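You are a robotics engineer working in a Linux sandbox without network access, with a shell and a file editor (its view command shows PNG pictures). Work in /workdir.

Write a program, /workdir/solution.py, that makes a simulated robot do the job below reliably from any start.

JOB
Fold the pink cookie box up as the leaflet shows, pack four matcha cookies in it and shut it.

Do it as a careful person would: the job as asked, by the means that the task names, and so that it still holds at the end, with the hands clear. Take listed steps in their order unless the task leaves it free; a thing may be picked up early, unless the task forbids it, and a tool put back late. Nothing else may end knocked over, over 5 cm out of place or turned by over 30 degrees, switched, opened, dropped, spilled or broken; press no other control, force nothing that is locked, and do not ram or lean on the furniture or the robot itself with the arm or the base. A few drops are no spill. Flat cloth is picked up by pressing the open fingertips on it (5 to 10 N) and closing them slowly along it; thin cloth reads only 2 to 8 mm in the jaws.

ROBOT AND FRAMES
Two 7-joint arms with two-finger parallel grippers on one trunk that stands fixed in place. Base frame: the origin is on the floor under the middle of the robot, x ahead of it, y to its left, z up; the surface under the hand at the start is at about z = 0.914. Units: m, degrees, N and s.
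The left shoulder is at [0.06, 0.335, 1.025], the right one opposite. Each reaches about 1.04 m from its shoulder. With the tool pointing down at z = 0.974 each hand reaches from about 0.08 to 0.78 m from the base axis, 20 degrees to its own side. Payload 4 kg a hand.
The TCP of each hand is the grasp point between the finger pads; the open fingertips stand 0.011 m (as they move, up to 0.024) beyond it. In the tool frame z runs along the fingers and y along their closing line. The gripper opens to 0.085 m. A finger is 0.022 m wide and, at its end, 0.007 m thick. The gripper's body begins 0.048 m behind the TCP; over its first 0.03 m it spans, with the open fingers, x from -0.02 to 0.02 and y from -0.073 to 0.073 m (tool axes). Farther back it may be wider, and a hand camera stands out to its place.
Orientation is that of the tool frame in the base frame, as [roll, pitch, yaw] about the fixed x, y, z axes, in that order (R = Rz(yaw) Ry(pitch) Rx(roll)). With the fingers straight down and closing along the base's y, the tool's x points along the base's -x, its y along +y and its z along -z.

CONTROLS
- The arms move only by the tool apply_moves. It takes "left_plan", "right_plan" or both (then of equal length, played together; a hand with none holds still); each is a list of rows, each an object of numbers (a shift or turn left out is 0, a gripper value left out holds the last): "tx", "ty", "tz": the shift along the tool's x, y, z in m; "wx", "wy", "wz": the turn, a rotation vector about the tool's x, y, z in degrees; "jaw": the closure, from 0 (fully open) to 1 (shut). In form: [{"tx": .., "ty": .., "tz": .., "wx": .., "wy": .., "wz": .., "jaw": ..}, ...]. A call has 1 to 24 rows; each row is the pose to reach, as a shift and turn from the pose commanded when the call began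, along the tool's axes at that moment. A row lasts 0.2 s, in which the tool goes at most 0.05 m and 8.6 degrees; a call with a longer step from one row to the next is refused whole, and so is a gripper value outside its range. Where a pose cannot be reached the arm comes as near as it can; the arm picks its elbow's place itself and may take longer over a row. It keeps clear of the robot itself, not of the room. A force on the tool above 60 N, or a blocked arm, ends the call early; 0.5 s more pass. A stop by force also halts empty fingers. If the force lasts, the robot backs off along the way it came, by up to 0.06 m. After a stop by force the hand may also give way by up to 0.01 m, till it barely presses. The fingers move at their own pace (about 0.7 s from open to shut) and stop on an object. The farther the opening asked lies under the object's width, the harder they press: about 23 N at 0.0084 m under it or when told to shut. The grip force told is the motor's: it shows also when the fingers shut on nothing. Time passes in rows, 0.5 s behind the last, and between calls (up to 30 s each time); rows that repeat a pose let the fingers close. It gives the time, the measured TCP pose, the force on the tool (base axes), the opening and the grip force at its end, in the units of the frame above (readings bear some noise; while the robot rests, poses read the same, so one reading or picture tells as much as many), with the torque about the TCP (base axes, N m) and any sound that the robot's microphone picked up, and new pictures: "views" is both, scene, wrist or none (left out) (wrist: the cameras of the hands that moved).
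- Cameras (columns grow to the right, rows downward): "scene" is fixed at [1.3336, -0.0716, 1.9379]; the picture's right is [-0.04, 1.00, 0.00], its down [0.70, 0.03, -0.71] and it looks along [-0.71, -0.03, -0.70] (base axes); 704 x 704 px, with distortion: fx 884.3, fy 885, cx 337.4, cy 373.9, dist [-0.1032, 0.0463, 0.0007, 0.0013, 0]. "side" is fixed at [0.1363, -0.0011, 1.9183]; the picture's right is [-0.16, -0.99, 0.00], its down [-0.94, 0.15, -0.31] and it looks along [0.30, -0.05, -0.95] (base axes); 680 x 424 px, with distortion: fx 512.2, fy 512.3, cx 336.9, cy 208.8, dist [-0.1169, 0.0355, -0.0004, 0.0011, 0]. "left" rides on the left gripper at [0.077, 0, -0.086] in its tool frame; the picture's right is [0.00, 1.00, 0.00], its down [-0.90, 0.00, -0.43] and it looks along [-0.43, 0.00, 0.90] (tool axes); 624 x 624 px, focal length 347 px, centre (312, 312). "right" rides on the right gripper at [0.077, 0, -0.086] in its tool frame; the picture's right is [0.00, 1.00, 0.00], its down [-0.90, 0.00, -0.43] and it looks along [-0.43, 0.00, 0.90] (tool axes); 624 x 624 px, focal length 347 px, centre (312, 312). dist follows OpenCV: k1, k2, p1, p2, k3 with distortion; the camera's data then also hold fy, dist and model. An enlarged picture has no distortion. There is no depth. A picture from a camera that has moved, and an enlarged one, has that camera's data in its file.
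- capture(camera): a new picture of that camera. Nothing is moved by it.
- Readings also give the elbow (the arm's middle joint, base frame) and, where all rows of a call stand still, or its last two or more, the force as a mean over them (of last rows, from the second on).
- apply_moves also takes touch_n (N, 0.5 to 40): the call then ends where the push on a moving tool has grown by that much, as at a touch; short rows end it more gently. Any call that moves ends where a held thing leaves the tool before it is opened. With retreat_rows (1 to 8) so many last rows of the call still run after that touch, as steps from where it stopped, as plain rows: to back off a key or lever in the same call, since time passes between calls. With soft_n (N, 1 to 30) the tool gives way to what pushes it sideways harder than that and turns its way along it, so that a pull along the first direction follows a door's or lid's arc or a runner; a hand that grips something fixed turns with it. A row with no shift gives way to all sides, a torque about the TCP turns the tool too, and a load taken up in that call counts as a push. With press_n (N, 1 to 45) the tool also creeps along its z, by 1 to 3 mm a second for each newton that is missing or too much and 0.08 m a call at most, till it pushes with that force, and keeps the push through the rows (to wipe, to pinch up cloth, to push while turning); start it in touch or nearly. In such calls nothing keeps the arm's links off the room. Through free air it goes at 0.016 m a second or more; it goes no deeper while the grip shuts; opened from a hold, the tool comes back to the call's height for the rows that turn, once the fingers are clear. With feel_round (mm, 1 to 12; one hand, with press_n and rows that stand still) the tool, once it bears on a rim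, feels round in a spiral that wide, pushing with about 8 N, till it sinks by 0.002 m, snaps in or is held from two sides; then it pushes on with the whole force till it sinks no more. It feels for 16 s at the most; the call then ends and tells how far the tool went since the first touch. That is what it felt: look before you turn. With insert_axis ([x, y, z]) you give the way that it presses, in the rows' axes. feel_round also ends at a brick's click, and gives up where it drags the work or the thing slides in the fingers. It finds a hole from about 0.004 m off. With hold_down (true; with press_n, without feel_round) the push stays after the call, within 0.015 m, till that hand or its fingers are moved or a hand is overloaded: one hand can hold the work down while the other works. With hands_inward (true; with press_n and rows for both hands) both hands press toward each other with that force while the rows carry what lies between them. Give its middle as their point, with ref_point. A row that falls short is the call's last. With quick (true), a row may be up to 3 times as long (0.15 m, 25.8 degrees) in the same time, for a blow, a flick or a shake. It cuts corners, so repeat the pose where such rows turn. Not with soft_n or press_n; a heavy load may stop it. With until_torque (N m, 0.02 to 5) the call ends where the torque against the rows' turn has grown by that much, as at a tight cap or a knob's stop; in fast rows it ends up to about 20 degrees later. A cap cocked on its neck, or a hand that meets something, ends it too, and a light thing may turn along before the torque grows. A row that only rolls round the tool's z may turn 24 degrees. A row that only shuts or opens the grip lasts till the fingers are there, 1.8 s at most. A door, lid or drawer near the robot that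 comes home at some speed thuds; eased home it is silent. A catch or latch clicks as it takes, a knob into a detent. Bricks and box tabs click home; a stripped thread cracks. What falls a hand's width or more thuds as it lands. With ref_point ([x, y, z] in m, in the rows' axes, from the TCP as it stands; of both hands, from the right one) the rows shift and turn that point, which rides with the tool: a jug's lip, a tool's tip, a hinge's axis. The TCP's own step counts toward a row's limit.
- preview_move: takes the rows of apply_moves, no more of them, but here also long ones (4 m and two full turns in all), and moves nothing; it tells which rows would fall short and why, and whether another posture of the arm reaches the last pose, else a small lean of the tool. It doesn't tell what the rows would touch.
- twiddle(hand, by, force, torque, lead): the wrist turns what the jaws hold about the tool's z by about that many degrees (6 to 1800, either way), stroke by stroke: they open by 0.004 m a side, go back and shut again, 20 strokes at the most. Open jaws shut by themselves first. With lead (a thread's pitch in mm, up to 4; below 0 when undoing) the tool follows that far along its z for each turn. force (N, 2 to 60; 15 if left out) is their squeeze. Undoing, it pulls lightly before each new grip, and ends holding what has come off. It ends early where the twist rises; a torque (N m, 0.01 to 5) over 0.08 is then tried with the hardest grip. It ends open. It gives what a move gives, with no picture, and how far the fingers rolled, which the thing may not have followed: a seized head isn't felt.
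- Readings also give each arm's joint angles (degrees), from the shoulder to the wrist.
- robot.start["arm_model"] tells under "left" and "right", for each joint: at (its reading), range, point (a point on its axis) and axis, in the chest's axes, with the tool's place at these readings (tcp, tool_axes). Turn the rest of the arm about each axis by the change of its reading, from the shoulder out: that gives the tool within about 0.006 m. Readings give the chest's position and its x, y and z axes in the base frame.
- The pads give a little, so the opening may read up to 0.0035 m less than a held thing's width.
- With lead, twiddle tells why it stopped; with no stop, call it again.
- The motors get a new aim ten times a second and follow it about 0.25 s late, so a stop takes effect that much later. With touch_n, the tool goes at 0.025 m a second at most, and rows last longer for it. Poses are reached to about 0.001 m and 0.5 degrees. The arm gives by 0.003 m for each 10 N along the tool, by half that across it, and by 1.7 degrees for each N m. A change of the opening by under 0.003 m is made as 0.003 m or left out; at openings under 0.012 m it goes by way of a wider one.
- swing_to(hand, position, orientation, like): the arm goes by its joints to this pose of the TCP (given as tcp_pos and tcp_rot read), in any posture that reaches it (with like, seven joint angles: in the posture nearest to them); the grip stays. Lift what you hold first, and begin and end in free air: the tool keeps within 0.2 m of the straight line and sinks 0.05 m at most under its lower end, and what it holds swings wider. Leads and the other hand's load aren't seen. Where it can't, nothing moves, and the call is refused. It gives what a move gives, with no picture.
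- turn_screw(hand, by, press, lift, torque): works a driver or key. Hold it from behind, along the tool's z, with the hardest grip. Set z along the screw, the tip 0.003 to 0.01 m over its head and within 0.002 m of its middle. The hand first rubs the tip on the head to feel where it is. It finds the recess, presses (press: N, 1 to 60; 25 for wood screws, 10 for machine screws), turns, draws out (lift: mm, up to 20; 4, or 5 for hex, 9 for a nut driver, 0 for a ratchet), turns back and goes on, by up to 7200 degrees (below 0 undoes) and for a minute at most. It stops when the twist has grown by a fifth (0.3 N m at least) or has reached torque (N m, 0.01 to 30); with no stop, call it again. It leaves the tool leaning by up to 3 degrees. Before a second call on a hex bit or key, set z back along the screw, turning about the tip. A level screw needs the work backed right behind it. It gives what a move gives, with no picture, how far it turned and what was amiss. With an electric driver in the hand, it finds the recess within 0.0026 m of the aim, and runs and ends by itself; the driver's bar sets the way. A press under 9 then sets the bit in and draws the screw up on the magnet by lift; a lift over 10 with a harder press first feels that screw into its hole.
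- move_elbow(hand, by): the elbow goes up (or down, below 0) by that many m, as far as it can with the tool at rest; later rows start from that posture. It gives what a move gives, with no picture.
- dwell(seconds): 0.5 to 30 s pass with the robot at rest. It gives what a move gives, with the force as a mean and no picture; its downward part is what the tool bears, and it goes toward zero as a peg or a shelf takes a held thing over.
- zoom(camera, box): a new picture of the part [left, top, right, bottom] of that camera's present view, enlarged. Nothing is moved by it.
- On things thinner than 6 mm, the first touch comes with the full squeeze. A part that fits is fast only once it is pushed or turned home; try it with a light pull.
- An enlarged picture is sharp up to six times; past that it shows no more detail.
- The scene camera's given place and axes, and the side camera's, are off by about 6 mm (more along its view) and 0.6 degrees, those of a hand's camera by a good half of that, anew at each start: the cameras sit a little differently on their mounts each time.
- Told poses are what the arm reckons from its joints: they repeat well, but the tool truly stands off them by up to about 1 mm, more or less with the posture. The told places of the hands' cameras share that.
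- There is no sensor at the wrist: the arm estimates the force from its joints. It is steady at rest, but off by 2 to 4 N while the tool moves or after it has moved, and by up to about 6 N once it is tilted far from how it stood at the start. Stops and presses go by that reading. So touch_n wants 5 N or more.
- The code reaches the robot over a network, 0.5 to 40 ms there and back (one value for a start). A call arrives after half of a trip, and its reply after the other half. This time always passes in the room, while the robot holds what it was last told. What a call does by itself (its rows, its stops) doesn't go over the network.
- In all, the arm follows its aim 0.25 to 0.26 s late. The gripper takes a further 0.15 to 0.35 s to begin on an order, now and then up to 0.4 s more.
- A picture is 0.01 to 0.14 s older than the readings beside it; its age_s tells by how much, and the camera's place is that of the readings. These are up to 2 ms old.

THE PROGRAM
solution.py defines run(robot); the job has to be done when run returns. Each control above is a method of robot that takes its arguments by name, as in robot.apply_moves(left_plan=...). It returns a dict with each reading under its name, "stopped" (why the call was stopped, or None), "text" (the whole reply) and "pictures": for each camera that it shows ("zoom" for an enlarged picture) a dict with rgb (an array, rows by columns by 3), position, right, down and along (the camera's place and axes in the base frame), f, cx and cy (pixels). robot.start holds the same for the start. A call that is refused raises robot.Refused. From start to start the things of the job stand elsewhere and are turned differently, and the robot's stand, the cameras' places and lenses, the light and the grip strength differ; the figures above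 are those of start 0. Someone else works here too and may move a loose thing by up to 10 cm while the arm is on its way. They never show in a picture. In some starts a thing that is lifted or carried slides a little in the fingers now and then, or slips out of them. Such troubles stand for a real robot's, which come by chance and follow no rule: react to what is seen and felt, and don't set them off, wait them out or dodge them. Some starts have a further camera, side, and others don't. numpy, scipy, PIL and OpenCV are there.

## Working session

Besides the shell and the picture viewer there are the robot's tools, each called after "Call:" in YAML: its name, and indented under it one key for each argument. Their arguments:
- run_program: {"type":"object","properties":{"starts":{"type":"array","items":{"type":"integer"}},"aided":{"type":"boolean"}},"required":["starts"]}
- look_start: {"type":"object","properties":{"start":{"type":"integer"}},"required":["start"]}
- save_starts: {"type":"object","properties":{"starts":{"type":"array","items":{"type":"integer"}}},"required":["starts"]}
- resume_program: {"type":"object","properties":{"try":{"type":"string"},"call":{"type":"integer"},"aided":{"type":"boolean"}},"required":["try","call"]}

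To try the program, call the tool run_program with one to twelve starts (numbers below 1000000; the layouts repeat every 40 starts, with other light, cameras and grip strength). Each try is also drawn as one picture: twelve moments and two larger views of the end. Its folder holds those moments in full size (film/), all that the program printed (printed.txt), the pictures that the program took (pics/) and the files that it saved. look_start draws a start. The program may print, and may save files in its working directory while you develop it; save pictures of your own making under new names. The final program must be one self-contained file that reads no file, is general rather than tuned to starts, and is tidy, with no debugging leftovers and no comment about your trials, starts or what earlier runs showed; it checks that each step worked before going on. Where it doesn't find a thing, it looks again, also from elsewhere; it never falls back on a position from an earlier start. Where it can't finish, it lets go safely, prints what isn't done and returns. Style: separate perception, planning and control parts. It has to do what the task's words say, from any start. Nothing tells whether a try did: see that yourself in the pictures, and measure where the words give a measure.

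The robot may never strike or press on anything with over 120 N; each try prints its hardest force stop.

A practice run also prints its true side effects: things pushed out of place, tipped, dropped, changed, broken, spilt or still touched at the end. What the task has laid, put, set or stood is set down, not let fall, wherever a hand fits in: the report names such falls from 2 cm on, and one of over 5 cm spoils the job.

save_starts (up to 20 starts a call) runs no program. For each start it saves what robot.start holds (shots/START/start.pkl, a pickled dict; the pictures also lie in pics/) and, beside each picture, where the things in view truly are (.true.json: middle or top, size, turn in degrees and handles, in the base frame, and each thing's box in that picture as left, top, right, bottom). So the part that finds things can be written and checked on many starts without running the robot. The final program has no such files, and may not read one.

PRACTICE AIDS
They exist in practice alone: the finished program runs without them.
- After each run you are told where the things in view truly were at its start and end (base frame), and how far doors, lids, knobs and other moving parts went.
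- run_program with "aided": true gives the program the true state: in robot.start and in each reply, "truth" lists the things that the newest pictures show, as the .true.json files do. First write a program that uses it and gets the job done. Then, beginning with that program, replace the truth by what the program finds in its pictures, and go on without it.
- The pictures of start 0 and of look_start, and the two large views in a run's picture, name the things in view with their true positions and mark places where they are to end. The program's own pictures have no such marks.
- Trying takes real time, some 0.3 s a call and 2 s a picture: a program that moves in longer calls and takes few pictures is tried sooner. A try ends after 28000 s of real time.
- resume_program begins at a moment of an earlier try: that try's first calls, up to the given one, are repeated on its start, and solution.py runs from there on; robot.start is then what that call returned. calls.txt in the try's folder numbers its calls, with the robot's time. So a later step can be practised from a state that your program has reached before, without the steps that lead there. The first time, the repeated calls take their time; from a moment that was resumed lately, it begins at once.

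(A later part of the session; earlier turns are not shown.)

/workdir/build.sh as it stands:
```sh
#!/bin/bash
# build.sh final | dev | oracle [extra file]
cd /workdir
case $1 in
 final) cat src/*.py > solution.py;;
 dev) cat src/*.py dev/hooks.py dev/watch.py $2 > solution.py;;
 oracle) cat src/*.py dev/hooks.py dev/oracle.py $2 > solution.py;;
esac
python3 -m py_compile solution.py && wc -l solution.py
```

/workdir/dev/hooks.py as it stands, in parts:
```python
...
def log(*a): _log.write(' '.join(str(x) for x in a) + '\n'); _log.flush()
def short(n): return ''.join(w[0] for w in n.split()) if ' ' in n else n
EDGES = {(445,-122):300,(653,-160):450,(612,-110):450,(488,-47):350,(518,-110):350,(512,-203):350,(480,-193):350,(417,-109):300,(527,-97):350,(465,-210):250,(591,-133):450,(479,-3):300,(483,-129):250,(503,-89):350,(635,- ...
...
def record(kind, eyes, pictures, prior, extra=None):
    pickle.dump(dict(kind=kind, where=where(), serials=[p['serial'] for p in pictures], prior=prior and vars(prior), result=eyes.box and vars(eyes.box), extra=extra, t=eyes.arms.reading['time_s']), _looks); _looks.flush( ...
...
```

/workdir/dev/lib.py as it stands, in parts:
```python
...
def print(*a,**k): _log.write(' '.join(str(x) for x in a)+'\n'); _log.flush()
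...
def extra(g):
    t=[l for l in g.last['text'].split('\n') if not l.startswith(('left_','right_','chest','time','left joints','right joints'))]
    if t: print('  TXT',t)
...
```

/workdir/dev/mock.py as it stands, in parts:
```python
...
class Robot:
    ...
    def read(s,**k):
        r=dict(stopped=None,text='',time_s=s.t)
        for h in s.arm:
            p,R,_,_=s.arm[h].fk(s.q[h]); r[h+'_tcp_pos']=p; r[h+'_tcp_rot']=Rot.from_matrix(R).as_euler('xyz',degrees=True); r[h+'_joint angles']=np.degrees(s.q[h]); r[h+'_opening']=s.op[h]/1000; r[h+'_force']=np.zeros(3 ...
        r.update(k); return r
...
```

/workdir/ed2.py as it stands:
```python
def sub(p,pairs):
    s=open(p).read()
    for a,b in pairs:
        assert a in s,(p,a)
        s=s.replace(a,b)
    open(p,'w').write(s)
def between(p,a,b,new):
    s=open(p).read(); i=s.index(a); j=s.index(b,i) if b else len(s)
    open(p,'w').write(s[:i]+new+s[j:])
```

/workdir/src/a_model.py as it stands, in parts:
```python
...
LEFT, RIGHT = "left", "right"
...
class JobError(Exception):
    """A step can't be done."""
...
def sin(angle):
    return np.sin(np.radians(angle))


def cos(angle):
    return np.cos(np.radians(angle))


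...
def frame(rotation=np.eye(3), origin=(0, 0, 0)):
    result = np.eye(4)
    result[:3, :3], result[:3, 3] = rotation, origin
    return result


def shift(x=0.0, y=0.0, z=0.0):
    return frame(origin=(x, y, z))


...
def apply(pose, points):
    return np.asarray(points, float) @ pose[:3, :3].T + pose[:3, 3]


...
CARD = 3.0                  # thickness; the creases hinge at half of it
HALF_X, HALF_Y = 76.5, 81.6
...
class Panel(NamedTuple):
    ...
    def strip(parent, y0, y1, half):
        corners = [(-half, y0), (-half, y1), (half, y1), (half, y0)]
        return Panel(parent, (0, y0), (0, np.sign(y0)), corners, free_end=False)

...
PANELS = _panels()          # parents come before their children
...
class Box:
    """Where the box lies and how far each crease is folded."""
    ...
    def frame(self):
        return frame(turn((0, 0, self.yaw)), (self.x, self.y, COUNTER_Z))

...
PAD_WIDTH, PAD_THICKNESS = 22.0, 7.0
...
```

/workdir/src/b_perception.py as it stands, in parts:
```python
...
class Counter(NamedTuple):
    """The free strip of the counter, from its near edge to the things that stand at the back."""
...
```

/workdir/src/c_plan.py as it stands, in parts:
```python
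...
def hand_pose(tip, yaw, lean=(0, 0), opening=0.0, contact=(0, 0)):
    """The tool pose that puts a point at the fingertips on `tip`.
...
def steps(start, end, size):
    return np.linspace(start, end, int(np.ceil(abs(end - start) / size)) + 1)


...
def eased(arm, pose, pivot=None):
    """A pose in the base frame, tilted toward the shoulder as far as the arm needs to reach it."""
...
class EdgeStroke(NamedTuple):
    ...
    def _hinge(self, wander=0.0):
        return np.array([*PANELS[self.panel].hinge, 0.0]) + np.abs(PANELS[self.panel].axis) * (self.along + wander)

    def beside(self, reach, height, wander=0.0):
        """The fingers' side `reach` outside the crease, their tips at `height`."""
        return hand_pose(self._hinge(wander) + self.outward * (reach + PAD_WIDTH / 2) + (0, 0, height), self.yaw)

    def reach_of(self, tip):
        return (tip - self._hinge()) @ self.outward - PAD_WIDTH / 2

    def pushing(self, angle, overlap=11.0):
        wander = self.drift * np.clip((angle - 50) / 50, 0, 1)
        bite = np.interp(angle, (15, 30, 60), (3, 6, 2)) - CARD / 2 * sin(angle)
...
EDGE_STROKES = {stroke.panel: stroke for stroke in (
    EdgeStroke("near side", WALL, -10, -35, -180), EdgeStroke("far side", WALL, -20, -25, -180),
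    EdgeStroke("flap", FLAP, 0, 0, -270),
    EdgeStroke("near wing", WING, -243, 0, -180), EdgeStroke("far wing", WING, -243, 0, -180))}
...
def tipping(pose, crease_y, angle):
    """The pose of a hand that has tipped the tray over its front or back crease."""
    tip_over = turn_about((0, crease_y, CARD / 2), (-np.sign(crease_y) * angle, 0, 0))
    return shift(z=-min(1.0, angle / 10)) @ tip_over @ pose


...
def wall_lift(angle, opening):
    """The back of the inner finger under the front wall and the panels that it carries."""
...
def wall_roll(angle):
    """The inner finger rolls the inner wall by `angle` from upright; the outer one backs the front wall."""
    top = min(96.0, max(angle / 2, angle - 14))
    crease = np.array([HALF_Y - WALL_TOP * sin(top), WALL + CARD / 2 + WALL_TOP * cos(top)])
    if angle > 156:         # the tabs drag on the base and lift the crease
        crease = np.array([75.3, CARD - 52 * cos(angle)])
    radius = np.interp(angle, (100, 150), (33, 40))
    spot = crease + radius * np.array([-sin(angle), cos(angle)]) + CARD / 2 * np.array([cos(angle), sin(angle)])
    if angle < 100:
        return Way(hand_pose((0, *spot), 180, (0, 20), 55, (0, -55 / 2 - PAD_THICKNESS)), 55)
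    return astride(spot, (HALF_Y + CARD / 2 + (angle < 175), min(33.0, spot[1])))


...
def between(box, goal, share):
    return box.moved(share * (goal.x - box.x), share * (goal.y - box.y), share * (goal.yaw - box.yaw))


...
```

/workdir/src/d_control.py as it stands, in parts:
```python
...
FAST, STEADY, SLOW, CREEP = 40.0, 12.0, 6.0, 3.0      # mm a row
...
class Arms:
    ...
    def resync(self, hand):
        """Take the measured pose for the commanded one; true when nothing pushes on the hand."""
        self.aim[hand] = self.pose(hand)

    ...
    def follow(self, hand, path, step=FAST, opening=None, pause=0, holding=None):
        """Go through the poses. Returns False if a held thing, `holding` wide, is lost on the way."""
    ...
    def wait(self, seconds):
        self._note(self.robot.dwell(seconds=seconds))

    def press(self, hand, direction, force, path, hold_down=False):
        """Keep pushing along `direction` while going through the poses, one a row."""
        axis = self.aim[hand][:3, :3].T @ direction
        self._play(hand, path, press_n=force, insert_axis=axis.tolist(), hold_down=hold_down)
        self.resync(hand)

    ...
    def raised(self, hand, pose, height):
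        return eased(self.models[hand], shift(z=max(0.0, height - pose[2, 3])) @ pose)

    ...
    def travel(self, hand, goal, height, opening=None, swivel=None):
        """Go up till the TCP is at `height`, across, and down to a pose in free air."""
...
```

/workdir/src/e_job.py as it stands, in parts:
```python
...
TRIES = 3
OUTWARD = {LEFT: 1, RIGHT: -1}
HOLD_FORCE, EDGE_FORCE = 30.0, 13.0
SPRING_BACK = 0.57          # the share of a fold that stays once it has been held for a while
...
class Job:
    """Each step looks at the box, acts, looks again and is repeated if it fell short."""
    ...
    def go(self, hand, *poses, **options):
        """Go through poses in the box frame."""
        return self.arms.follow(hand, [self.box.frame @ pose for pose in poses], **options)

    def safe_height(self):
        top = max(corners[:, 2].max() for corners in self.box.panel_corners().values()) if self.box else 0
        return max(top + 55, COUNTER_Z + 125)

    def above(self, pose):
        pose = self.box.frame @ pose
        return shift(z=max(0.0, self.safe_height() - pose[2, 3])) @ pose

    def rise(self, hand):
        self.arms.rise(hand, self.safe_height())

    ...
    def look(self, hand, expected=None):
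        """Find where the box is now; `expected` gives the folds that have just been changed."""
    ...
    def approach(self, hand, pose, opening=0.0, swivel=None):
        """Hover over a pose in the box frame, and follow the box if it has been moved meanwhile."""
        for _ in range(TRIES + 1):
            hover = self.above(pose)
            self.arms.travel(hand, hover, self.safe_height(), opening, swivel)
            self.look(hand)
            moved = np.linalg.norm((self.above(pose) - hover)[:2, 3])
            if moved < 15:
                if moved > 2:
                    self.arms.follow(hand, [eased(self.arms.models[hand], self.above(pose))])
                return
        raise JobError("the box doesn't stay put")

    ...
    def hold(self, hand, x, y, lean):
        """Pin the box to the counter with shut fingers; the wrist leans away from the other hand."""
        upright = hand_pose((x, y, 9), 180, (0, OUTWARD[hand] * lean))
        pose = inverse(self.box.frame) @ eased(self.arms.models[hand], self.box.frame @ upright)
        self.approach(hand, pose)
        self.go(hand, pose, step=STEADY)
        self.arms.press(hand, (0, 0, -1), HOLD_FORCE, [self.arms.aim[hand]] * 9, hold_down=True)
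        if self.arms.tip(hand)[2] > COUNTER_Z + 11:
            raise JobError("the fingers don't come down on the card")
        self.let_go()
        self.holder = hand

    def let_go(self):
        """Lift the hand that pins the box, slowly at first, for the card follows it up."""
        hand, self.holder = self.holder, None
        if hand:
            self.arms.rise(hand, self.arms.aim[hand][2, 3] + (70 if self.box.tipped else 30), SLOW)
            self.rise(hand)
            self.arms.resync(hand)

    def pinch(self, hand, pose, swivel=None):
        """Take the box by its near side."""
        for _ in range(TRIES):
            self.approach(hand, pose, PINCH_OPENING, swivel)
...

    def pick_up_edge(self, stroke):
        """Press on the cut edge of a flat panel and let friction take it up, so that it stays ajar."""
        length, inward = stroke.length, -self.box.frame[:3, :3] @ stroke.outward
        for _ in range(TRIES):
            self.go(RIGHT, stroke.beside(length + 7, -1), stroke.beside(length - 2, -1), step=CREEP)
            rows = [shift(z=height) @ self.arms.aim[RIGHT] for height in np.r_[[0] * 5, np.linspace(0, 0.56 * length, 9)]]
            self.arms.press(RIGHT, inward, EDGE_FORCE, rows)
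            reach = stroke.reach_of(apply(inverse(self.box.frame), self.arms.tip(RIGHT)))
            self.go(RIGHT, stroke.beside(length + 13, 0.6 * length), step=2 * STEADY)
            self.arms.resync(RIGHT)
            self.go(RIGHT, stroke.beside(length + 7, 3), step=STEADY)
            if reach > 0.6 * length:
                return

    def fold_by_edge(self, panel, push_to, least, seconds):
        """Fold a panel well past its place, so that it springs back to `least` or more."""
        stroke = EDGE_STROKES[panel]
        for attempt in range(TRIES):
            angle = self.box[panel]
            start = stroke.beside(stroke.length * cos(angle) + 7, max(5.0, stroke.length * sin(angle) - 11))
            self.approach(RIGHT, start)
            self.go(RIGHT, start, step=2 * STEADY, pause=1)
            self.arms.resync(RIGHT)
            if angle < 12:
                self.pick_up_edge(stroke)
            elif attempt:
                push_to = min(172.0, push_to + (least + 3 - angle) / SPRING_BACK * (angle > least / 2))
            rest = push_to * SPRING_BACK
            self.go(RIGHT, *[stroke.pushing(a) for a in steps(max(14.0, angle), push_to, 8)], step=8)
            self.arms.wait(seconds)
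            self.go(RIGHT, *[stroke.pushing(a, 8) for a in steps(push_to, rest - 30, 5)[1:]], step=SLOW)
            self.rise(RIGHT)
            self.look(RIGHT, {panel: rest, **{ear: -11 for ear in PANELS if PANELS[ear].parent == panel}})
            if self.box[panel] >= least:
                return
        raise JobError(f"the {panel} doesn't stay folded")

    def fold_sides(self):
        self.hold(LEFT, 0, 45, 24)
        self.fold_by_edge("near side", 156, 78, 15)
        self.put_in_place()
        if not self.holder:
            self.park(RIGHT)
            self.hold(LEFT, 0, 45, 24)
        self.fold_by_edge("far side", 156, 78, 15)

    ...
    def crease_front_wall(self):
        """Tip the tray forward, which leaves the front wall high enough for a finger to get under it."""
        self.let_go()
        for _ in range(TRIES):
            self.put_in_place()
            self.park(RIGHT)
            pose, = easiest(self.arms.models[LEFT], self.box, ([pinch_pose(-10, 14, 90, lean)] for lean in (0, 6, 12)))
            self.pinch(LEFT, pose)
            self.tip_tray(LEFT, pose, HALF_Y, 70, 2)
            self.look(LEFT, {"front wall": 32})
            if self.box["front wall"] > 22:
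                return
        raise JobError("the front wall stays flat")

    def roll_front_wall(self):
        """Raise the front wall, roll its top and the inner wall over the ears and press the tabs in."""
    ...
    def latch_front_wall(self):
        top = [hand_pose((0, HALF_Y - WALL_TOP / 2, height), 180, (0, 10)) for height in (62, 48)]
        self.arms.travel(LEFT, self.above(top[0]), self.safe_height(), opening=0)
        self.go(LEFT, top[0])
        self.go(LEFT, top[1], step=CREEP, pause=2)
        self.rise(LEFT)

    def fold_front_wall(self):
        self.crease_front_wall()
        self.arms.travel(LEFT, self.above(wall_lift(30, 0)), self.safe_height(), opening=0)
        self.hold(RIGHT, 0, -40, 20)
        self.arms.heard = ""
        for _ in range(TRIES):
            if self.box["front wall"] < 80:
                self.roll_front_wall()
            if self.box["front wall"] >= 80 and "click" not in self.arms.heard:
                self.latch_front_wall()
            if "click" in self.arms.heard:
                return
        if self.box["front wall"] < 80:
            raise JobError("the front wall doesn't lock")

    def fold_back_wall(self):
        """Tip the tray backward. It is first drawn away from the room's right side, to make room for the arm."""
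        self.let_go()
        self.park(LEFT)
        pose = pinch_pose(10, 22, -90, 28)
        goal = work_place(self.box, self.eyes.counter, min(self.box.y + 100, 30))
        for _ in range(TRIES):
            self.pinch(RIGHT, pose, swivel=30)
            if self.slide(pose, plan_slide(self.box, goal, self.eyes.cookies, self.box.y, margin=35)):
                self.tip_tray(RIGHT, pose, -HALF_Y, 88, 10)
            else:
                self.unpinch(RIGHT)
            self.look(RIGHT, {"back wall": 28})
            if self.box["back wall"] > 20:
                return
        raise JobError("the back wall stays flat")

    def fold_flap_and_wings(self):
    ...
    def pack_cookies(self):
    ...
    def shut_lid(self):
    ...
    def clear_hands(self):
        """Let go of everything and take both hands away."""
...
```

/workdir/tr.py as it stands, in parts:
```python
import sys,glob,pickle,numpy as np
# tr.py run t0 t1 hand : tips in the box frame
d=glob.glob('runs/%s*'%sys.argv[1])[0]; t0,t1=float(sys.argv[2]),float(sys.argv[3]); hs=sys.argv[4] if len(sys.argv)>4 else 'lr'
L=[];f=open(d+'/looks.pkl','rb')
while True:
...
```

```bash
cd /workdir; python3 - <<'E'
from ed2 import *
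between('src/e_job.py','    def pick_up_edge(','    def fold_sides(','''    def pick_up_edge(self, stroke):
        """Press on the cut edge of a flat panel and let friction take it up, so that it stays ajar."""
        self.go(RIGHT, stroke.beside(stroke.length + 7, -1), stroke.beside(stroke.length - 4, -1), step=CREEP)
        angles = np.r_[[0] * 7, np.linspace(0, AJAR, 16)]
        rows = [self.box.frame @ stroke.lifting(angle) for angle in angles]
        self.arms.press(RIGHT, -self.box.frame[:3, :3] @ stroke.outward, EDGE_FORCE, rows)
        self.go(RIGHT, stroke.beside(stroke.length + 8, stroke.length * sin(AJAR)), step=STEADY)
        return AJAR / 2

    def push_over(self, stroke, push_to, seconds):
        rest = push_to * SPRING_BACK
        self.go(RIGHT, *[stroke.pushing(a) for a in steps(self.box[stroke.panel] - 4, push_to, 8)], step=8)
        self.arms.wait(seconds)
        self.go(RIGHT, *[stroke.pushing(a, 8) for a in steps(push_to, rest - 30, 5)[1:]], step=SLOW)
        return rest

    def fold_by_edge(self, panel, push_to, least, seconds):
        """Fold a panel well past its place, so that it springs back to `least` or more."""
        stroke = EDGE_STROKES[panel]
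        self.approach(RIGHT, stroke.outside(self.box[panel]))
        for _ in range(2 * TRIES):
            angle = self.box[panel]
            self.arms.follow(RIGHT, [self.above(RIGHT, stroke.outside(angle))])
            self.go(RIGHT, stroke.outside(angle), step=2 * STEADY, pause=1)
            self.arms.resync(RIGHT)
            if angle > 0.8 * least:
                push_to = min(172.0, push_to + (least + 3 - angle) / SPRING_BACK)
            rest = self.pick_up_edge(stroke) if angle < 15 else self.push_over(stroke, push_to, seconds)
            self.rise(RIGHT)
            self.look(RIGHT, {panel: rest, **{ear: -11 * (rest > 60) for ear in PANELS if PANELS[ear].parent == panel}})
            if self.box[panel] >= least:
                return
        raise JobError(f"the {panel} doesn't stay folded")

''')
sub('src/e_job.py',[
("HOLD_FORCE, EDGE_FORCE = 30.0, 13.0","HOLD_FORCE, EDGE_FORCE = 38.0, 13.0\nAJAR = 52.0                 # how far a flat panel is picked up"),
('''    def above(self, pose):
        pose = self.box.frame @ pose
        return shift(z=max(0.0, self.safe_height() - pose[2, 3])) @ pose
''','''    def above(self, hand, pose):
        return self.arms.raised(hand, self.box.frame @ pose, self.safe_height())
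'''),
('''            hover = self.above(pose)
            self.arms.travel(hand, hover, self.safe_height(), opening, swivel)
            self.look(hand)
            moved = np.linalg.norm((self.above(pose) - hover)[:2, 3])
            if moved < 15:
                if moved > 2:
                    self.arms.follow(hand, [eased(self.arms.models[hand], self.above(pose))])
                return
''','''            goal = self.box.frame @ pose
            self.arms.travel(hand, self.above(hand, pose), self.safe_height(), opening, swivel)
            self.look(hand)
            moved = np.linalg.norm((self.box.frame @ pose - goal)[:2, 3])
            if moved < 15:
                if moved > 2:
                    self.arms.follow(hand, [self.above(hand, pose)])
                return
'''),
("self.above(top[0])","self.above(LEFT, top[0])"),("self.above(wall_lift(30, 0))","self.above(LEFT, wall_lift(30, 0))"),
("HALF_Y, 70, 2)","HALF_Y, 76, 3)"),
])
sub('src/c_plan.py',[('''    def reach_of(self, tip):
        return (tip - self._hinge()) @ self.outward - PAD_WIDTH / 2

    def pushing(self, angle, overlap=11.0):
''','''    def outside(self, angle):
        """Clear of the panel's edge, and low enough to push it."""
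        return self.beside(self.length * cos(angle) + 7, max(4.0, self.length * sin(angle) - 15))

    def lifting(self, angle):
        return self.beside(self.length * cos(angle) - 4, self.length * sin(angle) - 1)

    def pushing(self, angle, overlap=11.0):
        overlap += np.interp(angle, (40, 80), (3, 0))
'''),
("radius = np.interp(angle, (100, 150), (33, 40))","radius = np.interp(angle, (100, 150, 160, 180), (33, 41, 41, 33))"),
("if angle > 156:         # the tabs drag on the base and lift the crease","if angle > 156:         # the tabs drag on the base; the finger slides up the wall, which lifts them"),
])
E
cat > resume.py <<'E'
import sys,glob,pickle,subprocess,numpy as np
# resume.py run time holder mode 'code'
d=glob.glob('runs/%s*'%sys.argv[1])[0]; t0=float(sys.argv[2]); holder=sys.argv[3]; mode=sys.argv[4]; code=sys.stdin.read()
calls=[l.split() for l in open(d+'/calls.txt')]; call=max(int(c[0]) for c in calls if float(c[1])<=t0+.05)
L=[];f=open(d+'/looks.pkl','rb')
while True:
    try: L.append(pickle.load(f))
    except EOFError: break
L=[x for x in L if x['t']<=t0+.05]
box=[x['result'] for x in L if x['result']][-1]; box={k:(float(v) if k in 'x y yaw'.split() else {a:float(b) for a,b in v.items()} if k=='folds' else v) for k,v in box.items()}
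ck=[x['extra'] for x in L if x['kind']=='cookies']; ck=ck[-1] if ck else []
st=[x['extra'] for x in L if x['kind']=='state']; st=st[-1] if st else None
n=int(d.split('start')[1])%40
EDGES=[300,450,450,350,350,350,350,300,350,250,450,300,250,350,400,400,400,300,300,350]
counter=st['counter'] if st else (EDGES[n],EDGES[n]+370)
am=[x['extra'] for x in L if x['kind']=='model']; am=am[-1] if am else pickle.load(open('shots/%d/start.pkl'%n,'rb'))['arm_model']
open('dev/extra.py','w').write('''
def run(robot):
    robot.start.setdefault('arm_model', %r); robot.start['pictures'] = dict.fromkeys(['scene','left','right','side'])
    job = Job(robot); e = job.eyes; e.box = Box(**%r); e.cookies = [np.array(c) for c in %r]; e.counter = Counter(*%r); job.holder = %r
    state = %r
    if state: e.mounts = {k: np.array(v) for k, v in state['mounts'].items()}
    record('model', e, [], None, robot.start['arm_model']); record('cookies', e, [], None, [c.tolist() for c in e.cookies]); record('state', e, [], None, state)
    try:
%s
    except JobError as error: log('JobError', error)
'''%(am,box,ck,tuple(counter),{'l':'left','r':'right'}.get(holder),st,'\n'.join('        '+l for l in code.strip('\n').split('\n'))))
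subprocess.run(['./build.sh',mode,'dev/extra.py']); print(d.split('/')[1],call,calls[call-1])
E
python3 resume.py 034_start0 388.2 r oracle <<'E'
job.fold_front_wall.__func__
job.roll_front_wall(); job.latch_front_wall(); job.look(LEFT, {"front wall": 89, "wall top": 81, "inner wall": 97})
job.fold_back_wall(); job.fold_flap_and_wings(); job.pack_cookies(); job.shut_lid(); job.clear_hands()
E
```

```text
1331 solution.py
034_start0 191 ['191', '388.2', 's', 'capture']
```

Call:
resume_program:
  try: "034_start0"
  call: 191
  aided: true

```text
start 0: the program ran to its end; ended at 640 s after 148 calls; force stops 0; side effects: cookie box on the floor; cookie is still touched; picture: runs/035_start0/film.png
truly, at the start (base frame, m): pink cookie box middle [0.445, -0.122, 0.915], turned -153.0 degrees; matcha cookie middle [0.443, 0.211, 0.923], turned -16.0 degrees; pink cookie box inside top [0.446, -0.124, 0.917], turned -153.0 degrees; matcha cookie middle [0.627, 0.112, 0.923], turned 112.0 degrees; matcha cookie middle [0.365, 0.103, 0.923], turned -78.0 degrees; matcha cookie middle [0.538, 0.09, 0.923], turned 72.0 degrees; pink cookie box right back ear middle [0.403, -0.263, 0.915], turned to 0.0 degrees (shut 90.0, open 0.0); pink cookie box right side middle [0.354, -0.168, 0.915], turned to -0.0 degrees (shut 90.0, open 0.0); pink cookie box back wall middle [0.493, -0.218, 0.915], turned to -0.0 degrees (shut 90.0, open 0.0); pink cookie box right lid wing middle [0.459, -0.352, 0.915], turned to 0.0 degrees (shut 90.0, open 0.0); pink cookie box lid middle [0.539, -0.308, 0.915], turned to 0.0 degrees (shut 90.0, open 0.0); pink cookie box right front ear middle [0.306, -0.072, 0.915], turned to -0.0 degrees (shut 90.0, open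 0.0); pink cookie box left back ear middle [0.584, -0.171, 0.915], turned to 0.0 degrees (shut 90.0, open 0.0); pink cookie box left side middle [0.536, -0.076, 0.915], turned to -0.0 degrees (shut 90.0, open 0.0); pink cookie box front wall middle [0.397, -0.027, 0.915], turned to -0.0 degrees (shut 90.0, open 0.0); pink cookie box inner wall middle [0.372, 0.023, 0.915], turned to 0.0 degrees (shut 90.0, open 0.0)
truly, at the end (base frame, m): pink cookie box middle [0.2, -0.312, 0.001], turned 165.0 degrees; matcha cookie middle [0.394, -0.223, 0.923], turned 87.0 degrees; pink cookie box inside top [0.2, -0.314, 0.003], turned 165.0 degrees; matcha cookie middle [0.302, -0.262, 0.986], turned 134.0 degrees; matcha cookie middle [0.365, 0.103, 0.923], turned -78.0 degrees; matcha cookie middle [0.443, 0.211, 0.923], turned -16.0 degrees
truly, parts that move: pink cookie box right back ear turns from 90 (shut) to 0 (open) degrees: 0 at the start, -38 to 159 on the way, 91.6 at the end; pink cookie box right side turns from 90 (shut) to 0 (open) degrees: -0 at the start, -0 to 149 on the way, 90 at the end; pink cookie box back wall turns from 90 (shut) to 0 (open) degrees: -0 at the start, -2.2 to 83.6 on the way, 35.8 at the end; pink cookie box right lid wing turns from 90 (shut) to 0 (open) degrees: 0 at the start, 0 to 166.8 on the way, 97.7 at the end; pink cookie box lid turns from 90 (shut) to 0 (open) degrees: 0 at the start, -1.4 to 0.1 on the way, -0.6 at the end; pink cookie box right front ear turns from 90 (shut) to 0 (open) degrees: -0 at the start, -38 to 152.8 on the way, 89.6 at the end; pink cookie box left back ear turns from 90 (shut) to 0 (open) degrees: 0 at the start, -27.9 to 157 on the way, 90.2 at the end; pink cookie box left side turns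 from 90 (shut) to 0 (open) degrees: -0 at the start, -0 to 146.6 on the way, 90 at the end
```

```bash
cd /workdir; cat runs/035_start0/log.txt | cut -c1-200; python3 tr.py 035_start0 398 420 l
```

```text
389 roll_front_wall/approach (449.8 -127.8 0.0) 
417 roll_front_wall (450.8 -126.4 0.2) fw=90 fs=90 wt=77 ffe=90 iw=102
   ! 421 latch_front_wall click, click
422  (450.8 -126.4 0.2) fw=90 wt=81 iw=98
438 pinch/approach (450.8 -126.6 0.2) 
468 fold_back_wall (448.8 -54.4 0.2) bw=34
482 hold/approach (448.6 -54.5 0.3) 
494 fold_by_edge/approach (449.2 -55.5 0.1) 
506 fold_flap_and_wings/fold_by_edge (449.3 -55.5 0.1) flap=26
523 fold_flap_and_wings/fold_by_edge (449.4 -55.7 0.2) flap=53
526 fold_by_edge/approach (449.4 -56.2 0.2) 
538 fold_flap_and_wings/fold_by_edge (449.5 -56.5 0.6) nw=21
558 fold_flap_and_wings/fold_by_edge (449.5 -57.4 0.7) nw=98
560 fold_by_edge/approach (449.5 -57.4 0.7) 
572 fold_flap_and_wings/fold_by_edge (449.6 -57.5 0.7) fw=24
591 fold_flap_and_wings/fold_by_edge (449.6 -57.5 0.7) fw=96
598 fold_flap_and_wings (449.7 -70.0 0.7) bw=32
cookies pack_cookies/look_for_cookies [[-3, 281, 0], [180, 180, 0], [-83, 174, 0], [94, 167, 0]]
cookies pick_cookie/look_for_cookies [[-3, 281, 0], [180, 180, 0], [-83, 174, 0], [94, 167, 0]]
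610 pack_cookies/place_cookie (357.7 -200.0 19.1) 
   ! 615 pack_cookies/place_cookie thud
cookies pack_cookies/look_for_cookies [[27, -34, 0], [106, 284, 0], [272, 221, 0], [215, 361, 0]]
cookies pick_cookie/look_for_cookies [[27, -34, 0], [106, 284, 0], [272, 221, 0], [215, 361, 0]]
   ! 625 pack_cookies/place_cookie  stopped in row 5 (left hand): the held thing left the tool; the commanded pose is now the measured one
cookies pack_cookies/look_for_cookies [[27, -34, 0], [106, 284, 0], [271, 219, 0], [215, 361, 0]]
cookies pick_cookie/look_for_cookies [[27, -34, 0], [106, 284, 0], [271, 219, 0], [215, 361, 0]]
636 pack_cookies/place_cookie (200.0 -312.0 -15.0) 
   ! 637 pack_cookies/place_cookie  left hand out of reach, approached as far as the arm can: row 4 (row 4: the arm would meet the other arm; short by 0.004 m and 1.0 degrees)
   ! 638 pack_cookies/place_cookie  left hand out of reach, approached as far as the arm can: row 1 (row 1: the arm would meet the other arm; short by 0.007 m and 1.0 degrees)
   ! 638 pack_cookies/place_cookie  left hand out of reach, approached as far as the arm can: row 1 (row 1: the arm would meet the other arm; short by 0.008 m and 1.0 degrees)
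   ! 639 pack_cookies/place_cookie  left hand out of reach, approached as far as the arm can: row 1 (row 1: the arm would meet the other arm; short by 0.008 m and 1.0 degrees)
   ! 640 pack_cookies/place_cookie  left hand out of reach, approached as far as the arm can: row 1 (row 1: the arm would meet the other arm; short by 0.008 m and 1.0 degrees)
JobError the left hand can't go on (out of reach)
398.4 roll_front_wall L 0.4 98.2 76.2 F[1, 3, 0] o55.2
400.3 roll_front_wall L 0.5 81.3 65.8 F[2, 2, 3] o56.3
402.2 roll_front_wall L 0.8 74.3 46.9 F[2, -1, 3] o56.0
403.7 roll_front_wall L -0.2 62.5 39.2 F[0, 0, 3] o43.2
405.1 roll_front_wall L 0.1 63.6 30.3 F[0, -2, 4] o40.0
406.6 roll_front_wall L 0.4 68.1 18.7 F[0, -2, 4] o31.7
408.2 roll_front_wall L 0.0 71.0 14.8 F[0, -4, 2] o25.3
410.0 roll_front_wall L 0.2 73.5 15.0 F[2, -8, 0] o22.7
411.2 roll_front_wall L 0.2 78.2 17.7 F[3, -5, -6] o14.7
412.7 roll_front_wall L 0.5 80.5 19.0 F[0, 2, -8] o9.1
415.9 roll_front_wall L 0.3 80.7 18.3 F[2, -1, -1] o30.4
416.8 rise L 0.4 79.0 102.7 F[1, 0, 1] o30.4
417.9 latch_front_wall L 0.3 79.3 102.2 F[0, 1, 1] o0.0
418.9 latch_front_wall L 0.1 77.9 61.5 F[0, -1, -2] o0.0
```

View /workdir/runs/035_start0/film.png

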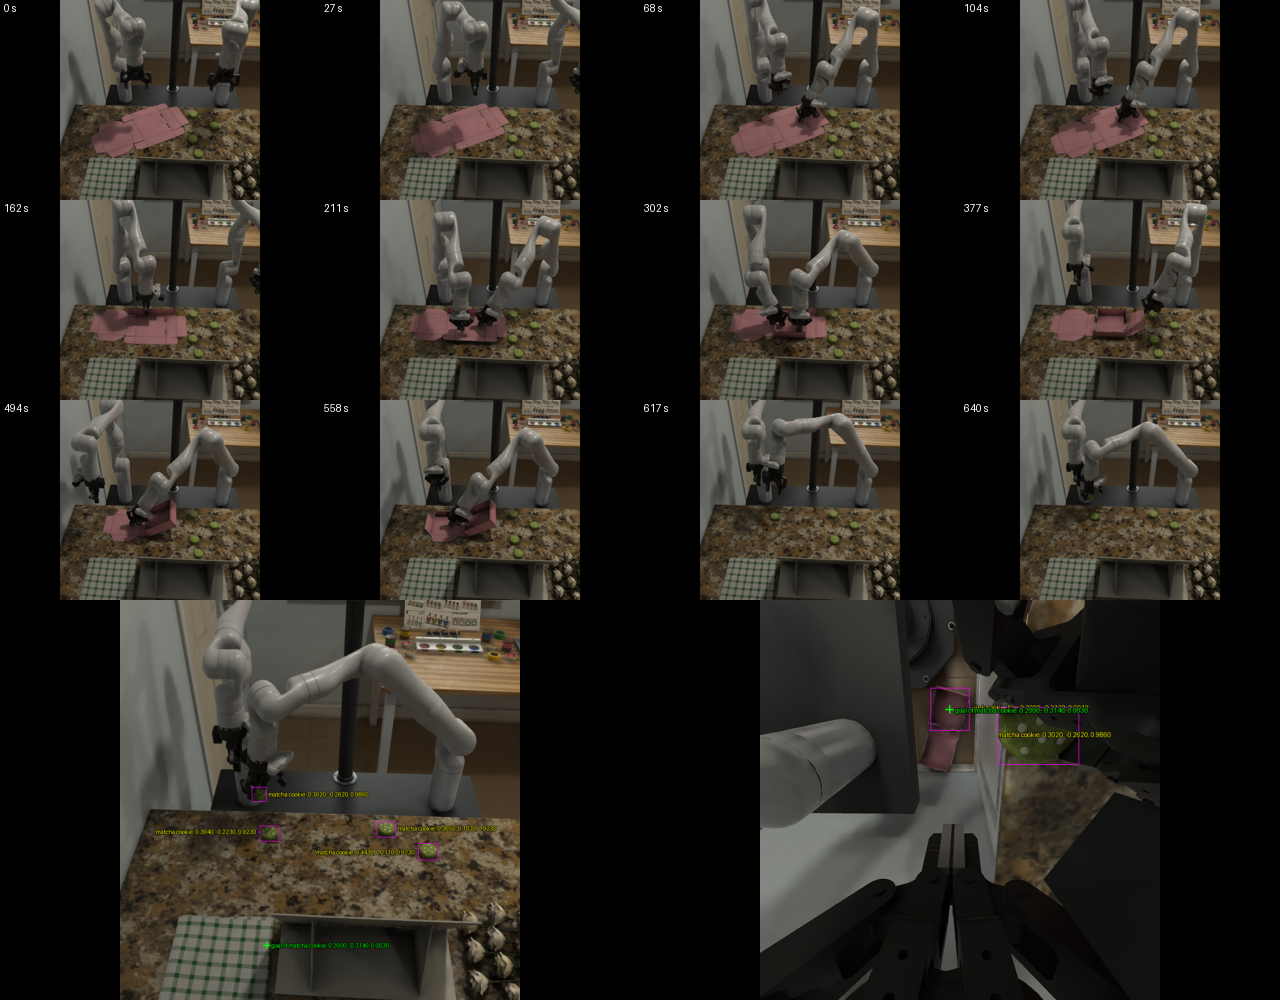

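```bash
cd /workdir; python3 - <<'E'
from ed2 import *
sub('src/e_job.py',[('''        self.let_go()
        self.eyes.box = replace(self.box, tipped=False)
        self.look(LEFT, {"back wall": self.box["back wall"]})
''','''        self.let_go()
        self.lower_tray()

    def lower_tray(self):
        """Press the tipped tray back onto the counter, which lifts the lid again."""
        path = [hand_pose(apply(tipping(np.eye(4), -HALF_Y, angle), (0, 0, CARD + 1)), 90)
                for angle in steps(self.box["back wall"] + 8, 0, 4)]
        self.arms.travel(LEFT, self.above(LEFT, path[0]), self.safe_height())
        self.go(LEFT, path[0])
        self.go(LEFT, *path, step=SLOW, pause=2)
        self.eyes.box = replace(self.box, tipped=False)
        self.rise(LEFT)
        self.look(LEFT, {"back wall": self.box["back wall"]})
'''),("-HALF_Y, 88, 10)","-HALF_Y, 87, 8)")])
sub('dev/hooks.py',[("def short(n): return ''.join(w[0] for w in n.split()) if ' ' in n else n","def short(n): return n.replace(' wing','wg').replace('near','n').replace('far','f') if 'wing' in n else ''.join(w[0] for w in n.split()) if ' ' in n else n")])
E
export OMP_NUM_THREADS=1 OPENBLAS_NUM_THREADS=1; python3 dev/mock.py 19 1; ./build.sh oracle
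```

```text
19 t=674 calls=244 pics=97 swings=24 (535,-197,-16) (480,-227,0) (480,-147,0)
      j4 20 l fold_front_wall/crease_front_wall/tip_tray/unpinch
1 t=682 calls=244 pics=97 swings=26 (653,-160,-20) (545,-100,0) (545,-19,0)
1329 solution.py
```

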